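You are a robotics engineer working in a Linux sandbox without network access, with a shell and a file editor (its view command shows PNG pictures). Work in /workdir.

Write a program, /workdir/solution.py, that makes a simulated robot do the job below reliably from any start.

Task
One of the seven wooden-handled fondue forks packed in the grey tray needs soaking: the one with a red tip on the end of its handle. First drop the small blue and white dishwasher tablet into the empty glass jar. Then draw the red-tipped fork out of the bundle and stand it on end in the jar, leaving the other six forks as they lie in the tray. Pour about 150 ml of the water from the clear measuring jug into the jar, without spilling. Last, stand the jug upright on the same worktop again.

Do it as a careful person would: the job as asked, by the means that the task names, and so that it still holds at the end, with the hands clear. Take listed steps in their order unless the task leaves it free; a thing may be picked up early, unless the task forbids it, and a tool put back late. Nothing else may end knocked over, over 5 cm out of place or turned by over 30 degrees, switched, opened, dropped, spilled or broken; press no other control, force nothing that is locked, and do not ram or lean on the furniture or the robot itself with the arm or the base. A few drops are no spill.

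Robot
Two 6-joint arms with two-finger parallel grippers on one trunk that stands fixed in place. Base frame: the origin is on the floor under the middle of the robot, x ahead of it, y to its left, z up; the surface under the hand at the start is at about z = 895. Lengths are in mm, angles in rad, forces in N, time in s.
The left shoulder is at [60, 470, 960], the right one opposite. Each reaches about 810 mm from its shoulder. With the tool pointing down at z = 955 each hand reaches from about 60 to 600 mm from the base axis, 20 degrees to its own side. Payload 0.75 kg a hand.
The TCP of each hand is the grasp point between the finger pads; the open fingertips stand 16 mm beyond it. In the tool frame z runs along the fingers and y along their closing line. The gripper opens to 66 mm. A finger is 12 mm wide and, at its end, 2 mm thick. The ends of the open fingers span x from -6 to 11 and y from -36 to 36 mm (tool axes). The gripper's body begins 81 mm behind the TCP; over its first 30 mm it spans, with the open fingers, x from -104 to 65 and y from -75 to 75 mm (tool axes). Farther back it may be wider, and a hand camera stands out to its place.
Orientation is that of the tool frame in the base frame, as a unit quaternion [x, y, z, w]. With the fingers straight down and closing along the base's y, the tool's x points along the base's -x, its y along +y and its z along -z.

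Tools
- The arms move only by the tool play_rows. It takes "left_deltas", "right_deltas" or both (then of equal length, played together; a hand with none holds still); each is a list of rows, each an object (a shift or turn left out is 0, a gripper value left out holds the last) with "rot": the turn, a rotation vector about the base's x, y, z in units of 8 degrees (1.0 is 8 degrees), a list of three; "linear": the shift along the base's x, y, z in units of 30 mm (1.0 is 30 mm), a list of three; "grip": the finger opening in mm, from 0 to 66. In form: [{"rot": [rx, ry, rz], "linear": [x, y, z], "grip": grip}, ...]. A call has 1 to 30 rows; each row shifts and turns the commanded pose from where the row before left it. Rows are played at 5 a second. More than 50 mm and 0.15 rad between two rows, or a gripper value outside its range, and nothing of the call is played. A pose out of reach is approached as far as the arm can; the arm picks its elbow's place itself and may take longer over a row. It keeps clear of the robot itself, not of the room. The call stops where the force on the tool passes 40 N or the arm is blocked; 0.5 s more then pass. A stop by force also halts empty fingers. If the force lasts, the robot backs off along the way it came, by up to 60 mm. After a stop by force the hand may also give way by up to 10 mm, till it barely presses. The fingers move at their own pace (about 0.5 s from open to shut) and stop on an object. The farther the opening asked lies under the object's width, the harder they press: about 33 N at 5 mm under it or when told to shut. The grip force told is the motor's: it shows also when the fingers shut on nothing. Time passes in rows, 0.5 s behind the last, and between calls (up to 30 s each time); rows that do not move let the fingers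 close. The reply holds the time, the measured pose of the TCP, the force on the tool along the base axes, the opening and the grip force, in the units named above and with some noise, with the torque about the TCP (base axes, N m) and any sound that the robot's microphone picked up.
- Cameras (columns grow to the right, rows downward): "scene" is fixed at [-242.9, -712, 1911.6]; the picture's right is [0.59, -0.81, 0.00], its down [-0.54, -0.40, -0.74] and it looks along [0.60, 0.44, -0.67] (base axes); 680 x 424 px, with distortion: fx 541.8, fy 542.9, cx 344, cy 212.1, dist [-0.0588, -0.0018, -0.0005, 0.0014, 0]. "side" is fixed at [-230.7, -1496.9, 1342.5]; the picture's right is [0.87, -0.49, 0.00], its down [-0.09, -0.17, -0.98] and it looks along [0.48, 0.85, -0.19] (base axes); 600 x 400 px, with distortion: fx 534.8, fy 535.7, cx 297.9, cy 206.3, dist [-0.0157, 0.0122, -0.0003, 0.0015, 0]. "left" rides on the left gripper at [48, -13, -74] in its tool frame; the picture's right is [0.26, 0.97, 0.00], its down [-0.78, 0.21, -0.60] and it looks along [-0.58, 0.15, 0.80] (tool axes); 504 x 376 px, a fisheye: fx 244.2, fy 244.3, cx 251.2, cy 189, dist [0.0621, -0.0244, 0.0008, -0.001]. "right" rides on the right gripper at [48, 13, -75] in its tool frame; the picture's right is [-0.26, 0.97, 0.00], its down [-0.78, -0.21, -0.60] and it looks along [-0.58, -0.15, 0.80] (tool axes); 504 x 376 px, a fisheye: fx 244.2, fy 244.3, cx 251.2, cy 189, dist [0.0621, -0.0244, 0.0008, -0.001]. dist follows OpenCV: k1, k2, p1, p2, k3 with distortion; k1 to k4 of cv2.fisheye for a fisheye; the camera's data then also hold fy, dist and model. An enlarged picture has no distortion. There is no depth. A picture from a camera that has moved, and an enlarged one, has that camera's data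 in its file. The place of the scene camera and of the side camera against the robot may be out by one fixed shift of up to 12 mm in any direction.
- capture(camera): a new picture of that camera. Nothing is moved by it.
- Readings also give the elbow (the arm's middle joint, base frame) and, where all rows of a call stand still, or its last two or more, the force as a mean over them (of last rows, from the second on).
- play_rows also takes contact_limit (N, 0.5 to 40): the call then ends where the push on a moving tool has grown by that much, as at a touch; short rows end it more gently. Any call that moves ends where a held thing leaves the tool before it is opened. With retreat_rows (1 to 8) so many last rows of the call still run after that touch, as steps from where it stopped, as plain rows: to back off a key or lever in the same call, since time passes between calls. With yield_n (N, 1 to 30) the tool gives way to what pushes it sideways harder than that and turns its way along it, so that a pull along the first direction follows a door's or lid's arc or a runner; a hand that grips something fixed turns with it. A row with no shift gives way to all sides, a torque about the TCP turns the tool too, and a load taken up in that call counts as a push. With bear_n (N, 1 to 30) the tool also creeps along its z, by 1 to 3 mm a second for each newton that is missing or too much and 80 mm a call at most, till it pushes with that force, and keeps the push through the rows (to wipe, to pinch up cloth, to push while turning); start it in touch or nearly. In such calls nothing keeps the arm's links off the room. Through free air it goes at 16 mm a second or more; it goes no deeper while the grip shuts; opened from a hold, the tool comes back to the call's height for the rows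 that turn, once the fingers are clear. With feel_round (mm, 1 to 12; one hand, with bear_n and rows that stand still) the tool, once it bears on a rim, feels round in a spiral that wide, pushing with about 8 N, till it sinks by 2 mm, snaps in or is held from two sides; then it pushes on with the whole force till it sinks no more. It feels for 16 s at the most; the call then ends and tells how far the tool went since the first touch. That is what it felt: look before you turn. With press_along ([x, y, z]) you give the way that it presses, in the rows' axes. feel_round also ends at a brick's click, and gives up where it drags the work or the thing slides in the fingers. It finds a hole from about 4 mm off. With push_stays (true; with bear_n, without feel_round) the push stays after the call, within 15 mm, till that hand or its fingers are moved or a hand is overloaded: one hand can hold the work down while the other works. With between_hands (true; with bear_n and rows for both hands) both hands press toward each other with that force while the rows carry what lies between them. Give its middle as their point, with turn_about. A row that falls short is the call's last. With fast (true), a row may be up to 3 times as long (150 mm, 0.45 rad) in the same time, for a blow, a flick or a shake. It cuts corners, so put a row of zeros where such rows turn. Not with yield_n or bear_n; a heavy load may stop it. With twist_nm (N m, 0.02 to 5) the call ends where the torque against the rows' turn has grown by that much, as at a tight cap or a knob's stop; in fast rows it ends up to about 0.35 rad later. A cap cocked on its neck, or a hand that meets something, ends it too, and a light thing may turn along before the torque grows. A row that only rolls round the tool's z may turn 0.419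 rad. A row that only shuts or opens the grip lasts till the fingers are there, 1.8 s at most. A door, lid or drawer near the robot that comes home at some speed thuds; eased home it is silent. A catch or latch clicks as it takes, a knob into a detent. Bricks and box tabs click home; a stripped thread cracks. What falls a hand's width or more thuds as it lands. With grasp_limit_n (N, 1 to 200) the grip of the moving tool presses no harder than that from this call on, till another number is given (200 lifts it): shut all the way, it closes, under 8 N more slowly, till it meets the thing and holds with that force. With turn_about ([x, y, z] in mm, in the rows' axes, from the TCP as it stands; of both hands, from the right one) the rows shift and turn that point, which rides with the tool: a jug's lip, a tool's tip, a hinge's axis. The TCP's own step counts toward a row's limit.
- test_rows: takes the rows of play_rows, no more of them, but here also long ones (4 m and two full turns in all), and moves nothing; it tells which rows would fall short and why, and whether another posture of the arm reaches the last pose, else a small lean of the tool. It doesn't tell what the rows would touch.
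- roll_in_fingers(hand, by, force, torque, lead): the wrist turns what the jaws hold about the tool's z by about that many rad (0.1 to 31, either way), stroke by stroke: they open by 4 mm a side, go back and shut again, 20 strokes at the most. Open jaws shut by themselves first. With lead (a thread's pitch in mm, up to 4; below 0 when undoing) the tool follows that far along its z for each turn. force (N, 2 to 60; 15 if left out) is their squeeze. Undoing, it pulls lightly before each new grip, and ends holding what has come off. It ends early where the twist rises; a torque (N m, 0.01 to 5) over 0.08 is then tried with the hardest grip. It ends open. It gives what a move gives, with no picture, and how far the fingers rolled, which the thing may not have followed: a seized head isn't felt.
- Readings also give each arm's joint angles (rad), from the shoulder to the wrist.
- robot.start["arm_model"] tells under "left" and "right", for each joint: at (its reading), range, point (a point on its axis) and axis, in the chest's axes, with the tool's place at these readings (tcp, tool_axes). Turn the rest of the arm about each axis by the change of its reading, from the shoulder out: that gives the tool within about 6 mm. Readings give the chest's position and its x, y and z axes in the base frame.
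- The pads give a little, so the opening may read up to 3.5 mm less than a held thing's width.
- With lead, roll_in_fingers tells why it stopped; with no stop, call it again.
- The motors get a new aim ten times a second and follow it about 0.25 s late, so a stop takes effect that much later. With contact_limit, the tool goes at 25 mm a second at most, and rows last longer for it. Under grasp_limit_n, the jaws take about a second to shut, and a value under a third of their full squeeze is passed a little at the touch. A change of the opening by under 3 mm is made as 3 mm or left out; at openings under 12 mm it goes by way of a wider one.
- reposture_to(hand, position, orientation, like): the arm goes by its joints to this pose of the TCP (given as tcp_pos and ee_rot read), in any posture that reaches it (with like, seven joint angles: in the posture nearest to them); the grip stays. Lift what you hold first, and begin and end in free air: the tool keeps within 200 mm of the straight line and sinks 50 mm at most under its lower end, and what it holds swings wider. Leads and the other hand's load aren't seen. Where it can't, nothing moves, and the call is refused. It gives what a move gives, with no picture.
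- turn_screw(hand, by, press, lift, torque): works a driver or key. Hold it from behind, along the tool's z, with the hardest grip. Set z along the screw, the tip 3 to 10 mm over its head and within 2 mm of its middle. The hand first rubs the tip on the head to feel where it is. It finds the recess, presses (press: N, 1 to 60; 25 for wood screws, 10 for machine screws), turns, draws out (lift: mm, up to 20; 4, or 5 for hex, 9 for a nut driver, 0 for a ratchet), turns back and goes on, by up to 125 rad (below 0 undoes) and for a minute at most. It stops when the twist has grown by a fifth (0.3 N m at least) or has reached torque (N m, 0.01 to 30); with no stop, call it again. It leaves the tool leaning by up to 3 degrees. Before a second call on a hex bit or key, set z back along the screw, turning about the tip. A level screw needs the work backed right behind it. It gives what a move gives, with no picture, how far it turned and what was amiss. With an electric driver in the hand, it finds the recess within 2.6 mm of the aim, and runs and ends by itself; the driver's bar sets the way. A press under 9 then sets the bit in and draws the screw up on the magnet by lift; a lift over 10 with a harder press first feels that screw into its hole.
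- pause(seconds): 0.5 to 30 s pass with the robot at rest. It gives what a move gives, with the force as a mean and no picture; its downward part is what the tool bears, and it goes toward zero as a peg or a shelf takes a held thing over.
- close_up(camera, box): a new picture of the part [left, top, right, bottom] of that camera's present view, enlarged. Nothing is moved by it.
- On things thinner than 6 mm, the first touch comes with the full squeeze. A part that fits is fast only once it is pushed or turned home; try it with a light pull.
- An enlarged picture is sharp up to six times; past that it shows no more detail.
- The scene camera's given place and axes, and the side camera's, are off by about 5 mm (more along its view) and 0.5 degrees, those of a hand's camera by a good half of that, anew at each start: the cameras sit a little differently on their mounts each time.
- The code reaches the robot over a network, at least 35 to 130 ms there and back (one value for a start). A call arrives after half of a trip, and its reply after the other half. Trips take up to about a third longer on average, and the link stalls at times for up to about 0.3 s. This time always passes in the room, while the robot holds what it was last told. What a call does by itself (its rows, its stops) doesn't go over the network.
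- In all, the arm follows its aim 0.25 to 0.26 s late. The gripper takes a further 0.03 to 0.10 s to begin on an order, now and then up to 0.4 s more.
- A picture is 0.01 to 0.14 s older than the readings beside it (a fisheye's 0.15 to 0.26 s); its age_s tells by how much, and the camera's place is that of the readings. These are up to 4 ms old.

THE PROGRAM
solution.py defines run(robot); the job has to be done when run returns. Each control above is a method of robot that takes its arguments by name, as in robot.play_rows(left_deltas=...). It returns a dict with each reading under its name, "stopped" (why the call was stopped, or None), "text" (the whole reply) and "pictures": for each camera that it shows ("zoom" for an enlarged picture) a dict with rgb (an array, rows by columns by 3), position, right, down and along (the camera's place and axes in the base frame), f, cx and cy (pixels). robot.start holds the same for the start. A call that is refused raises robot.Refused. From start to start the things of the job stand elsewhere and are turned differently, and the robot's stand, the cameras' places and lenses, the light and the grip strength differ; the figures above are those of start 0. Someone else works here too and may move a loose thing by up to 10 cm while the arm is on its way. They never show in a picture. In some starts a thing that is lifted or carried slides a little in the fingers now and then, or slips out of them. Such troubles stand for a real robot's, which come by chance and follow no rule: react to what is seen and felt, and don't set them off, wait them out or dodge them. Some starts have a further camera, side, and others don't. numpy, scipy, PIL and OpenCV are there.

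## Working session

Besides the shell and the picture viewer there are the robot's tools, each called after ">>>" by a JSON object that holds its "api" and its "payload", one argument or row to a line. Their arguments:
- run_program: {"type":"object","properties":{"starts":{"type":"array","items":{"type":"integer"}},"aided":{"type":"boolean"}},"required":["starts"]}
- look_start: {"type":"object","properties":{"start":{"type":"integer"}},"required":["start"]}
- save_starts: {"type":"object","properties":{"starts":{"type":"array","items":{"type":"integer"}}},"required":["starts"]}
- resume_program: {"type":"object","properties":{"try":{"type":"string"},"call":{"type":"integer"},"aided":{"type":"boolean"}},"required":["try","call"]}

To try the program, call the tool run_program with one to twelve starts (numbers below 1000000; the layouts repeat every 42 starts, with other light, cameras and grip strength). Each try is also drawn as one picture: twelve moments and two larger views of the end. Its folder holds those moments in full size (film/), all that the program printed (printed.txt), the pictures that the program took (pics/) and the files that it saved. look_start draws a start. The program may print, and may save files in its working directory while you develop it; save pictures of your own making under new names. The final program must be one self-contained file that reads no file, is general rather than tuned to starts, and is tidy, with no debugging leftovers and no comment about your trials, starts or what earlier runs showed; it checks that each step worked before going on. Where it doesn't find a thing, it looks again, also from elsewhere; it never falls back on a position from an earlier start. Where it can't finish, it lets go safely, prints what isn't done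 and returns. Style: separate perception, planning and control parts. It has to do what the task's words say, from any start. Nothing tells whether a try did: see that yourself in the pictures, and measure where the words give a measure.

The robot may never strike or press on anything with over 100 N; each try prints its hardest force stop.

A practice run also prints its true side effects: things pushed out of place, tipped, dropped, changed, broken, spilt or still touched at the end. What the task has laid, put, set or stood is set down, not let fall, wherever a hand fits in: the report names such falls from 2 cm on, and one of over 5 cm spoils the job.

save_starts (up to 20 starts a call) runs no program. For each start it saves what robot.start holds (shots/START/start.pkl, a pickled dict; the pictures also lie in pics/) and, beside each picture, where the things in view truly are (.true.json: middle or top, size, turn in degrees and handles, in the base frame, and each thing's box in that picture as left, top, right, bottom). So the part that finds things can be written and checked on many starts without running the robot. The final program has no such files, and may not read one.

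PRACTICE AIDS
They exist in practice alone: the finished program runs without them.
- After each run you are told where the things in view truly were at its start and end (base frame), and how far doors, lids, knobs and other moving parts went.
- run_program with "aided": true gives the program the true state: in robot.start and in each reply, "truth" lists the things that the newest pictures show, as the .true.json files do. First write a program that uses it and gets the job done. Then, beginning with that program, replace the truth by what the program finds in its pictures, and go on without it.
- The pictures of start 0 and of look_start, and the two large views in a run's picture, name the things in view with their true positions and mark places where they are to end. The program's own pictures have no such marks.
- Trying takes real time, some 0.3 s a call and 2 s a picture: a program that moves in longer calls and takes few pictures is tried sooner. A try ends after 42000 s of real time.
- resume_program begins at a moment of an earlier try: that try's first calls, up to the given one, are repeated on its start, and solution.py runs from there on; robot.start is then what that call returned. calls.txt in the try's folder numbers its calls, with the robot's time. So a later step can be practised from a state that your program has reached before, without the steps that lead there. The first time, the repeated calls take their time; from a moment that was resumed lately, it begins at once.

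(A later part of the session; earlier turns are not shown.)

```bash
cd /workdir && ls -la . parts exp dev runs && wc -l parts/*.py exp/*.py
```

```text
.:
total 80
drwxr-xr-x 11 agent agent  4096 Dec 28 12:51 .
drwxr-xr-x 22 root  root   4096 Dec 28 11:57 ..
drwxr-xr-x  2 agent agent  4096 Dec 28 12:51 __pycache__
drwxr-xr-x  2 agent agent  4096 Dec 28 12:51 dev
drwxr-xr-x  2 agent agent  4096 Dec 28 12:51 exp
drwxr-xr-x  2 agent agent  4096 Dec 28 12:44 out
drwxr-xr-x  2 agent agent  4096 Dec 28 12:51 parts
drwxr-xr-x  2 agent agent  4096 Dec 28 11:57 pics
drwxr-xr-x 12 agent agent  4096 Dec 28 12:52 runs
drwxr-xr-x 50 agent agent  4096 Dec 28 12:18 shots
-rw-r--r--  1 agent agent 32452 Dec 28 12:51 solution.py
drwxr-xr-x  3 agent agent  4096 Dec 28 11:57 start0

dev:
total 68
drwxr-xr-x  2 agent agent 4096 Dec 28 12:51 .
drwxr-xr-x 11 agent agent 4096 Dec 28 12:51 ..
-rwxr-xr-x  1 agent agent  115 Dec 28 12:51 build.sh
-rw-r--r--  1 agent agent  822 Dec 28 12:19 mont.py
-rw-r--r--  1 agent agent 1113 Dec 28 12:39 plot.py
-rw-r--r--  1 agent agent  618 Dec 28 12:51 rec.py
-rw-r--r--  1 agent agent 1039 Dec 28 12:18 summ.py
-rw-r--r--  1 agent agent 1048 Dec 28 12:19 summ2.py
-rw-r--r--  1 agent agent 2402 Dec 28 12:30 t_ba.py
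-rw-r--r--  1 agent agent  801 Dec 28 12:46 t_cab.py
-rw-r--r--  1 agent agent 1649 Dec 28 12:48 t_fing.py
-rw-r--r--  1 agent agent 1972 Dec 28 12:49 t_fing2.py
-rw-r--r--  1 agent agent  657 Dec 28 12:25 t_kin.py
-rw-r--r--  1 agent agent 3479 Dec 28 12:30 t_loc.py
-rw-r--r--  1 agent agent 1148 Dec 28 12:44 t_prof.py
-rw-r--r--  1 agent agent 1383 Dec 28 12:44 t_wire.py
-rw-r--r--  1 agent agent 1266 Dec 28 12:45 t_wire2.py

exp:
total 32
drwxr-xr-x  2 agent agent 4096 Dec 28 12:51 .
drwxr-xr-x 11 agent agent 4096 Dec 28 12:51 ..
-rw-r--r--  1 agent agent 1339 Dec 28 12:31 base.py
-rw-r--r--  1 agent agent 2791 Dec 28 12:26 collect.py
-rw-r--r--  1 agent agent  873 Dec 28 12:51 e1.py
-rw-r--r--  1 agent agent  864 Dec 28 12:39 fric.py
-rw-r--r--  1 agent agent 1031 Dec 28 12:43 prof.py
-rw-r--r--  1 agent agent 2392 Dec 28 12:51 survey.py

parts:
total 48
drwxr-xr-x  2 agent agent 4096 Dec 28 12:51 .
drwxr-xr-x 11 agent agent 4096 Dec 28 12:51 ..
-rw-r--r--  1 agent agent 9061 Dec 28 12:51 a_geometry.py
-rw-r--r--  1 agent agent 4627 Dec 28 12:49 b_outline.py
-rw-r--r--  1 agent agent 8674 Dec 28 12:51 c_worktop.py
-rw-r--r--  1 agent agent 6207 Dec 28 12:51 m_arm.py

runs:
total 48
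drwxr-xr-x 12 agent agent 4096 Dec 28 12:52 .
drwxr-xr-x 11 agent agent 4096 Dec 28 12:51 ..
drwxr-xr-x  4 agent agent 4096 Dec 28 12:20 004_start3
drwxr-xr-x  4 agent agent 4096 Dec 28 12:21 005_start3
drwxr-xr-x  4 agent agent 4096 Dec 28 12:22 006_start3
drwxr-xr-x  4 agent agent 4096 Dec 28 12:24 007_start5
drwxr-xr-x  4 agent agent 4096 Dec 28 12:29 008_start5
drwxr-xr-x  4 agent agent 4096 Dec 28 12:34 009_start13
drwxr-xr-x  4 agent agent 4096 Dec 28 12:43 010_start13
drwxr-xr-x  4 agent agent 4096 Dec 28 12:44 011_start5
drwxr-xr-x  4 agent agent 4096 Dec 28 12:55 012_start2
drwxr-xr-x  4 agent agent 4096 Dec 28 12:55 012_start4
  236 parts/a_geometry.py
   83 parts/b_outline.py
  187 parts/c_worktop.py
  125 parts/m_arm.py
   24 exp/base.py
   49 exp/collect.py
   14 exp/e1.py
   18 exp/fric.py
   21 exp/prof.py
   41 exp/survey.py
  798 total
```

```bash
cd /workdir && cat parts/a_geometry.py parts/b_outline.py
```

```text
import numpy as np
import cv2
from scipy import ndimage, optimize
from scipy.spatial.transform import Rotation

# ======================================================================================
# Geometry: poses are 4 x 4 matrices, lengths mm, angles rad
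# ======================================================================================

X, Y, Z = np.eye(3)
DEG = np.pi / 180


def unit(v):
    v = np.asarray(v, float)
    return v / np.linalg.norm(v, axis=-1, keepdims=True)


def wrap(a):
    return (a + np.pi) % (2 * np.pi) - np.pi


def heading(yaw):
    return np.array([np.cos(yaw), np.sin(yaw), 0.0])


def rotation(vector):
    return cv2.Rodrigues(np.asarray(vector, float).reshape(3, 1))[0]


def rotvec(R):
    return Rotation.from_matrix(R).as_rotvec()


def pose(R=None, p=(0, 0, 0)):
    T = np.eye(4)
    if R is not None:
        T[:3, :3] = R
    T[:3, 3] = p
    return T


def inverse(T):
    return pose(T[:3, :3].T, -T[:3, :3].T @ T[:3, 3])


def apply(T, points):
    return np.asarray(points, float) @ T[:3, :3].T + T[:3, 3]


def shifted(T, shift):
    return pose(T[:3, :3], T[:3, 3] + shift)


def turned(T, vector, about):
    R = rotation(vector)
    return pose(R @ T[:3, :3], about + R @ (T[:3, 3] - about))


def nudged(T, six):
    """T shifted by six[:3] and turned about its own origin by six[3:], in the outer axes."""
    return pose(rotation(six[3:]) @ T[:3, :3], T[:3, 3] + six[:3])


def difference(A, B):
    """The six numbers that nudge B into A."""
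    return np.r_[A[:3, 3] - B[:3, 3], rotvec(A[:3, :3] @ B[:3, :3].T)]


def between(A, B, t):
    return nudged(A, t * difference(B, A))


def tool_axes(along, closing):
    """The tool's rotation with its fingers along one direction and closing near another."""
    z = unit(along)
    y = unit(closing - (closing @ z) * z)
    return np.column_stack([np.cross(y, z), y, z])


def tool_facing(yaw, lean):
    """Fingers down and leaning out towards yaw, with the camera looking that way."""
    return tool_axes(np.sin(lean) * heading(yaw) - np.cos(lean) * Z, heading(yaw + np.pi / 2))


class Kinematics:
    """One arm: waist, shoulder, elbow and a spherical wrist, measured off the robot's arm model."""

    def __init__(self, model, chest):
        used = [0, 1, 3, 4, 5, 6]
        point = np.array(model["point"])[used] + chest
        axis = np.array(model["axis"])[used]
        at = np.array(model["at"])[used]
        self.sign = np.array([1, 0, 0, 1, 0, 1]) * np.sign(axis[0, 2]) + np.array([0, 1, 1, 0, 1, 0])
        self.low, self.high = np.array(model["range"])[used].T
        self.shoulder = point[1]
        upper, fore = point[2] - point[1], point[4] - point[2]
        self.upper, self.fore = np.linalg.norm(upper), np.linalg.norm(fore)
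        self.hand = np.linalg.norm(np.array(model["tcp"]) + chest - point[4])
        out = heading(at[0] * self.sign[0])
        self.upper_zero = np.arctan2(upper @ out, upper[2]) - at[1]
        self.fore_zero = np.arctan2(fore @ out, fore[2]) - at[1] - at[2]

    def from_reading(self, angles):
        return np.array(angles, float)[[0, 1, 3, 4, 5, 6]] * self.sign

    def to_reading(self, q):
        return [float(a) for a in np.insert(q * self.sign, 2, 0.0)]

    @staticmethod
    def _about(axis, angle):
        c, s = np.cos(angle), np.sin(angle)
        R = np.zeros(np.shape(angle) + (3, 3))
        i, j = (axis + 1) % 3, (axis + 2) % 3
        R[..., axis, axis], R[..., i, i], R[..., j, j], R[..., i, j], R[..., j, i] = 1, c, c, -s, s
        return R

    def chain(self, q):
        """Elbow, wrist, tool pose and joint axes for joint angles of shape (..., 6)."""
        q = np.asarray(q, float)
        waist = self._about(2, q[..., 0])
        upper = waist @ self._about(1, q[..., 1] + self.upper_zero)
        fore = waist @ self._about(1, q[..., 1] + q[..., 2] + self.fore_zero)
        rolled = fore @ self._about(2, q[..., 3])
        R = rolled @ self._about(1, q[..., 4]) @ self._about(2, q[..., 5])
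        elbow = self.shoulder + self.upper * upper[..., 2]
        wrist = elbow + self.fore * fore[..., 2]
        T = np.zeros(q.shape[:-1] + (4, 4))
        T[..., :3, :3], T[..., :3, 3], T[..., 3, 3] = R, wrist + self.hand * R[..., 2], 1
        axes = np.stack([waist[..., 2], waist[..., 1], waist[..., 1], fore[..., 2], rolled[..., 1], R[..., 2]], -2)
        return elbow, wrist, T, axes

    def forward(self, q):
        return self.chain(q)[2]

    def solve(self, T, flip=False):
        """Elbow-up joint angles for poses (..., 4, 4); NaN where the wrist is out of reach."""
        R = T[..., :3, :3]
        w = T[..., :3, 3] - self.hand * R[..., 2] - self.shoulder
        q = np.zeros(w.shape[:-1] + (6,))
        q[..., 0] = np.arctan2(w[..., 1], w[..., 0])
        d = np.linalg.norm(w, axis=-1)
        with np.errstate(invalid="ignore"):
            bend = np.arccos((d * d - self.upper ** 2 - self.fore ** 2) / (2 * self.upper * self.fore))
        lean = np.arccos(w[..., 2] / d) - np.arctan2(self.fore * np.sin(bend), self.upper + self.fore * np.cos(bend))
        q[..., 1] = lean - self.upper_zero
        q[..., 2] = lean + bend - self.fore_zero - q[..., 1]
        M = np.swapaxes(self._about(2, q[..., 0]) @ self._about(1, lean + bend), -1, -2) @ R
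        s = -1 if flip else 1
        q[..., 3] = np.arctan2(s * M[..., 1, 2], s * M[..., 0, 2])
        q[..., 4] = s * np.arccos(np.clip(M[..., 2, 2], -1, 1))
        q[..., 5] = np.arctan2(s * M[..., 2, 1], -s * M[..., 2, 0])
        return q

    def track(self, poses, q):
        """Joint angles along poses (n, 4, 4), each nearest to the one before, beginning near q."""
        both = np.stack([self.solve(poses), self.solve(poses, flip=True)], 1)
        path = []
        for pair in both:
            steps = wrap(pair - q)
            q = q + steps[np.argmin(np.abs(steps).sum(1))]
            path.append(q)

    def slack(self, q):
        """The least distance to a joint's end, in rad; negative where there is no solution."""
        room = np.minimum(q - self.low, self.high - q)
        room[..., 2] = np.minimum(room[..., 2], q[..., 2] + self.fore_zero - self.upper_zero)
        return np.nan_to_num(room.min(-1), nan=-1.0)


class Camera:
    """A picture with its lens and the pose of the camera that took it."""

    def __init__(self, shot):
        self.rgb = np.asarray(shot["rgb"])
        axes = np.column_stack([shot["right"], shot["down"], shot["along"]])
        self.told = pose(Rotation.from_matrix(axes).as_matrix(), shot["position"])
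        self.T = self.told.copy()
        self.focal = np.array([shot["f"], shot.get("fy", shot["f"])], float)
        self.centre = np.array([shot["cx"], shot["cy"]], float)
        self.fisheye = shot.get("model") == "fisheye"
        self.dist = np.array(shot.get("dist", np.zeros(5)), float)
        self.size = np.array(self.rgb.shape[1::-1])

    @property
    def position(self):
        return self.T[:3, 3]

    def _bend(self, theta):
        t, k = theta * theta, self.dist
        return theta * (1 + t * (k[0] + t * (k[1] + t * (k[2] + t * k[3]))))

    def _distort(self, xy):
        x, y = xy[..., 0], xy[..., 1]
        k1, k2, p1, p2, k3 = self.dist
        r = np.minimum(x * x + y * y, 1.5)
        g = 1 + r * (k1 + r * (k2 + r * k3))
        return np.stack([x * g + 2 * p1 * x * y + p2 * (r + 2 * x * x), y * g + p1 * (r + 2 * y * y) + 2 * p2 * x * y], -1)

    def project(self, points, T=None):
        T = self.T if T is None else T
        c = (np.asarray(points, float) - T[:3, 3]) @ T[:3, :3]
        if self.fisheye:
            r = np.maximum(np.hypot(c[..., 0], c[..., 1]), 1e-9)
            xy = c[..., :2] * (self._bend(np.minimum(np.arctan2(r, c[..., 2]), 1.45)) / r)[..., None]
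        else:
            xy = self._distort(c[..., :2] / np.maximum(c[..., 2:], 1e-3))
        return xy * self.focal + self.centre

    def own_rays(self, pixels):
        """Unit rays through pixels, in the camera's axes."""
        seen = (np.asarray(pixels, float) - self.centre) / self.focal
        if self.fisheye:
            r = np.maximum(np.linalg.norm(seen, axis=-1, keepdims=True), 1e-9)
            theta = r.copy()
            for _ in range(6):
                theta += r - self._bend(theta)
            return np.concatenate([seen / r * np.sin(theta), np.cos(theta)], -1)
        xy = seen.copy()
        for _ in range(6):
            xy += seen - self._distort(xy)
        return unit(np.concatenate([xy, np.ones_like(xy[..., :1])], -1))

    def rays(self, pixels):
        return self.own_rays(pixels) @ self.T[:3, :3].T

    def on_level(self, pixels, z):
        d = self.rays(pixels)
        return self.position + d * ((z - self.position[2]) / np.minimum(d[..., 2], -1e-3))[..., None]

    def sees(self, pixels, margin=2):
        inside = np.all((pixels >= margin) & (pixels <= self.size - 1 - margin), -1)
        if self.fisheye:
            inside &= np.linalg.norm((pixels - self.centre) / self.focal, axis=-1) < 1.06
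        return inside


# ======================================================================================
# Perception: fitting the outline of a known shape to pictures
# ======================================================================================


def sample(image, pixels):
    """The picture's values at pixels of any shape (..., 2)."""
    flat = np.asarray(pixels, np.float32).reshape(-1, 2)
    rows = np.resize(flat, (len(flat) // 1024 + 1, 1024, 2))
    values = cv2.remap(image, rows, None, cv2.INTER_LINEAR, borderMode=cv2.BORDER_REPLICATE)
    return values.reshape((-1,) + image.shape[2:])[:len(flat)].reshape(pixels.shape[:-1] + image.shape[2:])


def strokes(points, length=None):
    """A polyline as short straight pieces, shape (n, 2, 3)."""
    points = np.asarray(points, float)
    if length:
        parts = [np.linspace(a, b, max(round(np.linalg.norm(b - a) / length), 1), endpoint=False)
                 for a, b in zip(points, points[1:])]
        points = np.concatenate(parts + [points[-1:]])
    return np.stack([points[:-1], points[1:]], 1)


def edge_evidence(camera, ends, offsets, depth):
    """How much the picture differs between the two sides of each stroke, moved sideways by offsets."""
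    tangent = ends[:, 1] - ends[:, 0]
    normal = unit(tangent[:, ::-1] * [1, -1] + 1e-9)
    step = offsets[1] - offsets[0]
    n = max(int(round(depth / step)), 2)
    across = offsets[0] + (np.arange(len(offsets) + 2 * n - 1) - n + 0.5) * step
    along = np.linspace(0.04, 0.96, 12)
    pixels = (ends[:, None, None, 0] + across[None, :, None, None] * normal[:, None, None]
              + along[None, None, :, None] * tangent[:, None, None])
    values = sample(camera.rgb.astype(np.float32), pixels).astype(float)
    channels = np.stack([values.mean(-1), values[..., 0] - values[..., 2]], -1)
    floor = np.array([3.0, 3.0]) ** 2
    sums = [np.cumsum(np.pad((channels ** k).mean(2), ((0, 0), (1, 0), (0, 0))), 1) for k in (1, 2)]
    mean, square = [(s[:, n:] - s[:, :-n]) / n for s in sums]
    spread = np.maximum(square - mean ** 2, 0) + floor
    both = (spread[:, n:] + spread[:, :-n]) / 2 + (mean[:, n:] - mean[:, :-n]) ** 2 / 4
    score = (np.log(both) - np.log(spread[:, n:] * spread[:, :-n]) / 2).sum(-1)
    score[~camera.sees(pixels[:, n:-n + 1, 6], 3)] = 0
    return score, normal


def fit_outline(outline, cameras, start, spread, reaches, depth=3.0):
    """Adjust the numbers of a shape till its outline lies on edges in the pictures.

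    outline(numbers, camera) gives strokes in space; it is searched for within each of reaches
    (mm) in turn. Returns the numbers and the mean evidence under each picture's strokes.
    """
    start, spread = np.array(start, float), np.array(spread, float)
    numbers = start.copy()
    for reach in reaches:
        grid = np.linspace(-reach, reach, 2 * int(np.clip(reach * 3, 8, 30)) + 1)
        scores, slopes, owner = [], [], []
        for index, camera in enumerate(cameras):
            space = outline(numbers, camera)
            ends = camera.project(space)
            scale = camera.focal[0] / np.median(np.linalg.norm(space[:, 0] - camera.position, axis=1))
            score, normal = edge_evidence(camera, ends, grid * scale, max(depth * scale, 2.5))
            moved = [camera.project(outline(numbers + 0.01 * d, camera)) - ends for d in np.diag(spread)]
            used = camera.sees(ends.mean(1), 4)
            slopes.append((np.einsum("pnek,nk->np", moved, normal) / (0.02 * scale))[used])
            scores.append(np.sqrt(np.maximum(score[used], 0)))
            owner.append(np.full(used.sum(), index))
        score, slope, owner = np.concatenate(scores), np.concatenate(slopes), np.concatenate(owner)
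        if len(score) < 4:
            return numbers, np.zeros(len(cameras))
        step, drawn = np.zeros(len(start)), (numbers - start) / spread
        for width in np.repeat(np.geomspace(reach * 0.7, max(reach / 8, 0.5), 6), 4):
            near = np.exp(-0.5 * ((grid - (slope @ step)[:, None]) / width) ** 2)
            odds = near * np.exp(6 * np.minimum(score, 1.5))
            total = odds.sum(1) + 1e-9
            trust = total / (total + 20 * near.sum(1) + 1e-9) / max(width / 2, 0.5) ** 2
            aim = odds @ grid / total
            step = np.linalg.solve((slope.T * trust) @ slope + np.eye(len(start)), (slope.T * trust) @ aim - drawn)
        numbers = numbers + step * spread
    near = np.abs(grid - (slope @ step)[:, None]) < 0.8
    under = (score * near).max(1)
    return numbers, np.array([under[owner == i].mean() if (owner == i).any() else 0.0 for i in range(len(cameras))])
```

```bash
cd /workdir && cat parts/c_worktop.py parts/m_arm.py
```

```text
# ======================================================================================
# Perception: the worktop's speckle as a ruler for every camera
# ======================================================================================

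TOP = 895.0  # height of the worktop
MAP_FROM, MAP_SIZE = np.array([160, -700]), (760, 1360)  # one cell a millimetre


def on_top(xy, height=0.0):
    xy = np.asarray(xy, float)[..., :2]
    return np.concatenate([xy, np.full(xy.shape[:-1] + (1,), TOP + height)], -1)


def map_cells(step):
    x, y = [MAP_FROM[k] + (np.arange(MAP_SIZE[k] // step) + 0.5) * step - 0.5 for k in (0, 1)]
    return np.stack(np.meshgrid(x, y, indexing="ij"), -1)


def blur(image, sigma):
    return cv2.GaussianBlur(np.asarray(image, np.float32), (0, 0), sigma)


class TopView:
    """A picture laid out on the plane of the worktop."""

    def __init__(self, camera):
        cells = on_top(map_cells(4))
        pixels = camera.project(cells).astype(np.float32)
        seen = camera.sees(pixels) & ((cells - camera.position) @ camera.T[:3, 2] > 0)
        J = np.stack([np.gradient(pixels, axis=0), np.gradient(pixels, axis=1)], -1).astype(float) / 4
        total, area = (J ** 2).sum((-1, -2)), np.abs(np.linalg.det(J))
        detail = np.sqrt(np.maximum(total - np.sqrt(np.maximum(total ** 2 - 4 * area ** 2, 0)), 0) / 2) * seen
        size = MAP_SIZE[::-1]
        self.camera = camera
        self.detail = cv2.resize(detail.astype(np.float32), size, interpolation=cv2.INTER_NEAREST)  # pixels per mm
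        self.rgb = cv2.remap(camera.rgb, cv2.resize(pixels, size), None, cv2.INTER_LINEAR)
        grey = np.log(self.rgb.mean(-1, dtype=np.float32) + 12)
        self.speckle = np.clip(blur(grey, 1.0) - blur(grey, 5.0), -0.6, 0.6)
        self.grain = blur(np.minimum(np.abs(blur(grey, 1.0) - blur(grey, 2.5)), 0.15), 4.0)
        self.grainy = (self.grain > 0.035) & (self.detail > 0.25)


class Worktop:
    """A map of the speckle, against which a camera's true pose is found."""

    PATCH = 15

    def __init__(self, views):
        self.sum, self.weight = np.zeros(MAP_SIZE, np.float32), np.zeros(MAP_SIZE, np.float32)
        for view in views:
            self.add(view)

    def add(self, view, weight=1.0):
        inner = cv2.distanceTransform(view.grainy.astype(np.uint8), cv2.DIST_L2, 3)
        weight = weight * np.clip(inner / 6 - 0.5, 0, 1) * np.minimum(view.detail, 1) ** 2
        self.sum += weight * view.speckle
        self.weight += weight
        self.speckle = self.sum / (self.weight + 1e-3)

    def _matches(self, view, reach, most):
        """Pairs of places, in the view and on the map, with the same speckle."""
        h = self.PATCH
        usable = cv2.blur(view.grainy.astype(np.float32), (2 * h, 2 * h)) > 0.93
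        stride = int(np.clip(np.sqrt(usable.sum() / most), 8, 40))
        padded = np.pad(self.speckle, reach + h)
        pairs = []
        for i, j in np.argwhere(usable[h:-h:stride, h:-h:stride]) * stride + h:
            patch = view.speckle[i - h:i + h + 1, j - h:j + h + 1]
            around = padded[i:i + 2 * (reach + h) + 1, j:j + 2 * (reach + h) + 1]
            if around.std() < 0.02:
                continue
            r = cv2.matchTemplate(around + self._dither(around.shape), patch, cv2.TM_CCOEFF_NORMED)
            _, best, _, (b, a) = cv2.minMaxLoc(r)
            if best > 0.5 and 0 < a < 2 * reach and 0 < b < 2 * reach:
                da = (r[a - 1, b] - r[a + 1, b]) / (2 * (r[a - 1, b] + r[a + 1, b]) - 4 * best - 1e-9)
                db = (r[a, b - 1] - r[a, b + 1]) / (2 * (r[a, b - 1] + r[a, b + 1]) - 4 * best - 1e-9)
                pairs.append((i, j, i + a + da - reach, j + b + db - reach))
        pairs = np.array(pairs).reshape(-1, 2, 2) + MAP_FROM
        return pairs[:, 0], pairs[:, 1]

    @staticmethod
    def _dither(shape):
        """Keeps the correlation defined where the map is blank."""
        return (np.indices(shape).sum(0) % 2).astype(np.float32) * 0.02

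    def locate(self, camera, reaches, doubt):
        """Correct the camera's pose, thought to be off by doubt (mm); returns the matched pixels and places."""
        first = camera.T.copy()
        spread = doubt * np.array([1, 1, 1, 0.005, 0.005, 0.005])
        numbers = np.zeros(6)
        for reach in reaches:
            seen, places = self._matches(TopView(camera), reach, 150)
            agree = cv2.findHomography(seen, places, cv2.RANSAC, 4.0 if reach > 15 else 1.5)[1] if len(seen) >= 12 else None
            if agree is None or agree.sum() < 12:
                camera.T = first
                return None
            agree = agree.ravel() > 0
            pixels, places = camera.project(on_top(seen[agree])), on_top(places[agree])
            numbers = optimize.least_squares(
                lambda n: np.r_[2 * (camera.project(places, nudged(first, n * spread)) - pixels).ravel(), n],
                numbers, loss="soft_l1").x
            camera.T = nudged(first, numbers * spread)
        return pixels, places


def finger_outline(opening):
    """The edges of the two fingers that the hand's camera sees against the room, in the tool frame."""
    edges = [([-1.7, 0, 14], [-11.3, 0, -46]), ([-1.5, 0, 16.1], [7, 0, 16.1]), ([8.8, 2, 14], [21.3, 12.8, -34])]
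    return np.concatenate([strokes((np.array(edge) + [0, opening / 2, 0]) * [1, side, 1], 6)
                           for edge in edges for side in (-1, 1)])


def fit_mount(mount, shots):
    """The camera's true pose in the tool frame, from (picture, opening) pairs that show the fingers."""
    cameras = {}
    for shot, opening in shots:
        camera = cameras.setdefault(round(opening / 5), Camera(shot))
        camera.rgb, camera.T, camera.opening = np.maximum(camera.rgb, shot["rgb"]), mount, opening

    def outline(numbers, camera):
        return apply(mount @ inverse(nudged(mount, numbers)), finger_outline(camera.opening))

    spread = [2.5] * 3 + [0.3 * DEG] * 3
    numbers, _ = fit_outline(outline, list(cameras.values()), np.zeros(6), spread, (7, 3, 1.5), depth=1.5)
    return nudged(mount, numbers)


class Calibration:
    """How one arm truly stands, given its readings: joint offsets and the camera's mount."""

    OFFSET_SPREAD = np.array([0.5, 0.7, 0.7, 1.5, 1.5, 4.0]) * DEG
    SPREAD = np.r_[OFFSET_SPREAD, [0.2 * DEG] * 3, [0.3] * 3]

    def __init__(self, kinematics, mount):
        self.kinematics, self.seat = kinematics, mount
        self.numbers = np.zeros(12)
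        self.sightings = []  # joint readings, pixels, places on the worktop, camera

    @property
    def offsets(self):
        return self.numbers[:6] * self.OFFSET_SPREAD

    def mount(self, numbers=None):
        n = (self.numbers if numbers is None else numbers) * self.SPREAD
        return shifted(turned(self.seat, n[6:9], np.array([3.0, 0, 10])), n[9:])

    def camera_pose(self, q, numbers=None):
        n = self.numbers if numbers is None else numbers
        return self.kinematics.forward(q + n[:6] * self.OFFSET_SPREAD) @ self.mount(n)

    def add(self, q, pixels, places, camera):
        some = np.linspace(0, len(pixels) - 1, min(len(pixels), 40)).astype(int)
        self.sightings.append((q, pixels[some], places[some], camera))

    def misfit(self, numbers, move=lambda places: places):
        errors = [(camera.project(move(places), self.camera_pose(q, numbers)) - pixels).ravel()
                  for q, pixels, places, camera in self.sightings]
        return np.concatenate(errors + [numbers])

    def refit(self):
        self.numbers = optimize.least_squares(self.misfit, self.numbers).x


def calibrate_together(scene_pose, calibrations):
    """Fit the scene camera's pose and the arms' offsets to the same sightings; returns that pose."""
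    spread = np.r_[[9.0] * 3, [0.5 * DEG] * 3]

    def mover(numbers):
        true = nudged(scene_pose, numbers * spread)

        def move(places):
            rays = (places - scene_pose[:3, 3]) @ scene_pose[:3, :3] @ true[:3, :3].T
            return true[:3, 3] + rays * (TOP - true[2, 3]) / rays[:, 2:]
        return move

    def misfit(n):
        move = mover(n[:6])
        return np.concatenate([n[:6]] + [c.misfit(m, move) for c, m in zip(calibrations, n[6:].reshape(-1, 12))])

    fit = optimize.least_squares(misfit, np.zeros(6 + 12 * len(calibrations))).x
    for calibration, numbers in zip(calibrations, fit[6:].reshape(-1, 12)):
        calibration.numbers = numbers
        calibration.sightings = [(q, pixels, mover(fit[:6])(places), camera)
                                 for q, pixels, places, camera in calibration.sightings]
    return nudged(scene_pose, fit[:6] * spread)


# ======================================================================================
# Control: one arm
# ======================================================================================


class Trouble(Exception):
    """A step that did not work."""


class Blocked(Trouble):
    """A move that the robot cut short."""


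class Arm:
    """Moves one arm along true joint angles, making up for its offsets and its joints' friction."""

    PLAY = np.array([0.3, 1.2, 0.7, 0.3, 0.5, 0.3]) * DEG  # how far a command turns back before the joint follows
    TURN_AS_MM = 150.0

    def __init__(self, robot, side):
        self.robot, self.side = robot, side
        start = robot.start
        self.kinematics = Kinematics(start["arm_model"][side], np.array(start["chest position"], float))
        self.note(start)
        self.command = self.read.copy()
        self.calibration = Calibration(self.kinematics, inverse(self.read) @ Camera(start["pictures"][side]).T)
        self.way = np.zeros(6)  # the direction in which each joint last moved

    def note(self, reply):
        side = self.side
        self.read = pose(Rotation.from_quat(reply[side + "_ee_rot"]).as_matrix(), reply[side + "_tcp_pos"])
        q = self.kinematics.from_reading(reply[side + "_joint angles"])
        self.q_read = q + self.joint_step(q, difference(self.read, self.kinematics.forward(q)))
        self.opening = reply[side + "_grip_width"]
        self.force = np.array(reply.get(side + "_mean force", reply[side + "_force"]), float)

    @property
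    def q(self):
        return self.q_read + self.calibration.offsets

    @property
    def pose(self):
        return self.kinematics.forward(self.q)

    def joint_step(self, q, six):
        elbow, wrist, T, axes = self.kinematics.chain(q)
        pivots = np.array([self.kinematics.shoulder] * 2 + [elbow] + [wrist] * 3)
        J = np.r_[np.cross(axes, T[:3, 3] - pivots).T, self.TURN_AS_MM * axes.T]
        return np.linalg.solve(J.T @ J + 15.0 ** 2 * np.eye(6), J.T @ np.r_[six[:3], self.TURN_AS_MM * six[3:]])

    def _play(self, rows, **options):
        reply = self.robot.play_rows(**{self.side + "_deltas": rows}, **options)
        self.note(reply)
        return reply

    def _timed(self, path, speed, turn_speed):
        """The path as runs of at most 28 rows, each of which starts and ends gently."""
        path = np.concatenate([np.linspace(a, b, int(np.abs(b - a).max() / 0.02) + 2)[:-1]
                               for a, b in zip(path, path[1:])] + [path[-1:]])
        T = self.kinematics.forward(path)
        shift = np.linalg.norm(np.diff(T[:, :3, 3], axis=0), axis=1)
        turn = np.linalg.norm(np.diff(T[:, :3, :3], axis=0), axis=(1, 2)) / np.sqrt(2)
        turn = np.maximum(turn, 0.7 * np.abs(np.diff(path, axis=0)).max(1))
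        clock = np.r_[0, np.cumsum(5 * np.maximum(shift / speed, turn / turn_speed) + 1e-9)]
        count = int(np.ceil(clock[-1] / 24))
        runs = []
        for begin, end in zip(np.linspace(0, clock[-1], count + 1), np.linspace(0, clock[-1], count + 1)[1:]):
            rows = int(np.ceil(end - begin)) + (3 if end - begin > 1 else 0)
            pace = np.minimum(np.minimum(np.arange(rows) + 1, rows - np.arange(rows)), 4)
            ticks = begin + (end - begin) * np.cumsum(pace) / pace.sum()
            runs.append(np.column_stack([np.interp(ticks, clock, joint) for joint in path.T]))
        return runs

    def follow(self, path, speed=180.0, turn_speed=0.55, grip=None, rest=1, **options):
        """Go through true joint angles from where the arm stands."""
        for run in self._timed(np.vstack([self.q, path]), speed, turn_speed):
            lead = self.joint_step(self.q_read, difference(self.command, self.read))
            turning_point, rows = self.q, []
            for q in run:
                change = q - turning_point
                moved = np.abs(change) > 0.06 * DEG
                way = np.where(moved, np.sign(change), self.way)
                lead = lead + (way - self.way) * self.PLAY / 2
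                self.way, turning_point = way, np.where(moved, q, turning_point)
                aim = self.kinematics.forward(q - self.calibration.offsets + lead)
                step = difference(aim, self.command)
                step /= max(np.linalg.norm(step[:3]) / 49, np.linalg.norm(step[3:]) / 0.148, 1)
                self.command = nudged(self.command, step)
                rows.append({"linear": (step[:3] / 30).tolist(), "rot": (step[3:] / (8 * DEG)).tolist()})
            if grip is not None:
                rows[0]["grip"], grip = float(grip), None
            reply = self._play(rows + [{}] * rest, **options)
            if reply["stopped"]:
                self.command, self.way = self.read.copy(), np.zeros(6)
                raise Blocked(f"the {self.side} arm was stopped: {reply['stopped']}")

    def joints_along(self, poses):
        """Joint angles for poses that follow one another, in the posture that the arm has."""
        return self.kinematics.track(np.array(poses), self.q)

    def straight(self, T, speed=60.0, turn_speed=0.4, **options):
        step = difference(T, self.pose)
        count = int(max(np.linalg.norm(step[:3]) / 10, np.linalg.norm(step[3:]) / 0.05)) + 1
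        path = self.joints_along([between(self.pose, T, t) for t in np.linspace(0, 1, count + 1)[1:]])
        if self.kinematics.slack(path).min() < 0:
            raise Trouble(f"the {self.side} arm cannot reach that far")
        self.follow(path, speed, turn_speed, **options)

    def settle(self, T, within=1.5, tries=6):
        """Creep up on a pose; within is in mm, for all directions or along each axis of the tool."""
        for _ in range(tries):
            error = difference(T, self.pose)
            if np.linalg.norm(error[:3] @ T[:3, :3] / within) < 1 and np.linalg.norm(error[3:]) < np.max(within) * 0.6 * DEG:
                return True
            self.straight(T)
        return False

    def grip(self, opening, force=200.0):
        self._play([{"grip": float(opening)}, {}], grasp_limit_n=float(force))
        return self.opening

    def wait(self, seconds):
        self.note(self.robot.pause(seconds=seconds))
```

```bash
cd /workdir && cat exp/survey.py exp/e1.py dev/rec.py dev/build.sh dev/mont.py dev/plot.py
```

```text
def qpath(arm,T,grip=None):
    q=arm.kinematics.solve(T); assert arm.kinematics.slack(q)>0,q
    arm.follow([q],grip=grip,rest=2)
def survey(robot):
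    arms={h:Arm(robot,h) for h in('left','right')}
    S=Camera(robot.start['pictures']['scene'])
    park={h:pose(tool_facing(sg*1.0,0.1),[170,sg*700,1170]) for h,sg in(('left',1),('right',-1))}
    for h in arms: qpath(arms[h],park[h])
    cells=on_top(np.stack(np.meshgrid(np.arange(240,760,20),np.arange(-500,420,20)),-1).reshape(-1,2))
    px=S.project(cells); px=px[S.sees(px)]
    lo,hi=px.min(0),px.max(0); tile=S.size/2.6
    n=np.ceil((hi-lo)/(tile-12)).astype(int); zooms=[]
    for i in range(n[0]):
        for j in range(n[1]):
            c=lo+(hi-lo)*(np.array([i,j])+.5)/n; a=np.clip(c-tile/2,0,S.size-tile); b=a+tile
            if np.all((px>a+8)&(px<b-8),1).sum()>12:
                zooms.append(Camera(robot.close_up(camera='scene',box=[int(v) for v in(*a,*b)])['pictures']['zoom']))
    W=Worktop([TopView(c) for c in zooms]); hand=[]
    for h,sg in(('right',-1),('left',1)):
        a=arms[h]; shots=[]
        for x,y,z,yaw,lean,g in[(330,330,1150,0.15,0.1,66),(400,330,1170,0.3,0.6,66),(370,60,1170,0.35,0.6,66),(370,90,1130,1.3,0.25,30)]:
            qpath(a,pose(tool_facing(-sg*yaw,lean),[x,sg*y,z]),g)
            shot=robot.capture(camera=h)['pictures'][h]; shots.append((shot,a.opening))
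            c=Camera(shot); c.T=a.calibration.camera_pose(a.q_read)
            m=W.locate(c,(70,6,3),30)
            if m is None: print('not located'); continue
            a.calibration.add(a.q_read,*m,c); hand.append((a,a.q_read,c))
        old=a.calibration.seat; a.calibration.seat=fit_mount(old,shots)
        print(h,'mount',np.round(difference(a.calibration.seat,old)*[1,1,1,57,57,57],2))
        qpath(a,park[h],66)
    ST=calibrate_together(S.T,[a.calibration for a in arms.values()])
    print('scene',np.round(difference(ST,S.T)*[1,1,1,57,57,57],2)); S.T=ST
    for a in arms.values(): print(a.side,np.round(a.calibration.numbers*Calibration.SPREAD*np.r_[[57.3]*9,1,1,1],2),'rms %.2f'%np.sqrt(np.mean(a.calibration.misfit(a.calibration.numbers)**2)))
    for c in zooms: c.T=ST
    W=Worktop([TopView(c) for c in zooms])
    for a,q,c in hand:
        c.T=T0=a.calibration.camera_pose(q); W.locate(c,(3,),2)
    for a,q,c in hand: W.add(TopView(c),0.3)
    return arms,S,W,zooms,[c for a,q,c in hand],park
def run(robot):
    arms,S,W,zooms,hand,park=survey(robot)
    _pickle.dump({'S':S.__dict__,'zooms':[c.__dict__ for c in zooms],'hand':[c.__dict__ for c in hand],'truth':robot.start.get('truth')},open('views.pkl','wb'))
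    a=arms['right']
    for T in(pose(tool_facing(1.57,0.3),[330,-330,1000]),pose(tool_facing(1.2,0.6),[400,-100,1100])):
        qpath(a,shifted(T,[0,0,50]))
        for d in([0,0,30],[0,0,0],[2,0,0],[0,0,3]):
            G=shifted(T,d); es=[]
            for i in range(6):
                a.straight(G); e=difference(G,a.pose); es.append(np.round(e[:3],1).tolist())
                if np.linalg.norm(e[:3])<0.8: break
            print(d,es)
        c=Camera(robot.capture(camera='right')['pictures']['right']); c.T=T0=a.calibration.camera_pose(a.q_read)
        print(W.locate(c,(8,3),5) is not None,np.round(difference(c.T,T0)*[1,1,1,57,57,57],2))


import pickle as _pickle
class _Rec:
    def __init__(s,robot):
        s.r=robot; s.start=robot.start; s.Refused=robot.Refused; s.log=[('start',{},s._strip(robot.start))]
    def _strip(s,r):
        r=dict(r)
        if 'pictures' in r: r['pictures']={k:dict(p,rgb=cv2.imencode('.png',p['rgb'])[1]) for k,p in r['pictures'].items()}
        return r
    def __getattr__(s,n):
        def f(**k):
            r=getattr(s.r,n)(**k); s.log.append((n,k,s._strip(r))); s.last=r; return r
        return f
_run=run
def run(robot):
    r=_Rec(robot)
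    try: _run(r)
    finally: _pickle.dump(r.log,open('rec.pkl','wb'))
#!/bin/bash
cd /workdir; cat parts/*.py "$@" > solution.py; python3 -m py_compile solution.py && wc -l solution.py
import sys,numpy as np
from PIL import Image,ImageDraw
def mont(files,out,cols=3,scale=1.0,labels=None):
    ims=[Image.open(f).convert('RGB') if isinstance(f,str) else Image.fromarray(f) for f in files]
    ims=[i.resize((int(i.width*scale),int(i.height*scale)),Image.LANCZOS) for i in ims]
    w=max(i.width for i in ims);h=max(i.height for i in ims)
    rows=(len(ims)+cols-1)//cols
    M=Image.new('RGB',(w*cols,h*rows))
    for k,i in enumerate(ims):
        d=ImageDraw.Draw(i); 
        l=labels[k] if labels else (files[k][-40:] if isinstance(files[k],str) else str(k))
        d.rectangle([0,0,6*len(l)+4,12],fill=(0,0,0)); d.text((2,0),l,fill=(255,255,0))
        M.paste(i,((k%cols)*w,(k//cols)*h))
    M.save(out)
if __name__=='__main__':
    mont(sys.argv[4:],sys.argv[1],int(sys.argv[2]),float(sys.argv[3]))
import numpy as np,cv2
COL=[(200,0,0),(0,130,0),(0,0,220),(200,120,0),(150,0,150),(0,150,150),(90,90,90)]
def plot(series,size=(500,300),title='',dots=True):
    W,H=size; im=np.full((H,W,3),255,np.uint8)
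    xs=np.concatenate([np.asarray(s[0],float) for s in series]);ys=np.concatenate([np.asarray(s[1],float) for s in series])
    x0,x1,y0,y1=np.nanmin(xs),np.nanmax(xs),np.nanmin(ys),np.nanmax(ys); x1+=1e-9;y1+=1e-9
    f=lambda x,y:(int(45+(x-x0)/(x1-x0)*(W-55)),int(H-20-(y-y0)/(y1-y0)*(H-40)))
    for t in np.linspace(0,1,5):
        y=y0+t*(y1-y0);x=x0+t*(x1-x0)
        cv2.line(im,f(x0,y),f(x1,y),(225,225,225));cv2.line(im,f(x,y0),f(x,y1),(225,225,225))
        cv2.putText(im,'%.3g'%y,(0,f(x0,y)[1]+4),0,0.38,(0,0,0));cv2.putText(im,'%.4g'%x,(f(x,y0)[0]-18,H-4),0,0.38,(0,0,0))
    for k,(x,y) in enumerate(series):
        P=[f(a,b) for a,b in zip(x,y) if np.isfinite(a) and np.isfinite(b)]
        for a,b in zip(P,P[1:]): cv2.line(im,a,b,COL[k%7],1,cv2.LINE_AA)
        if dots:
            for a in P: cv2.circle(im,a,2,COL[k%7],-1)
    cv2.putText(im,title,(50,12),0,0.45,(0,0,0))
    return im
```

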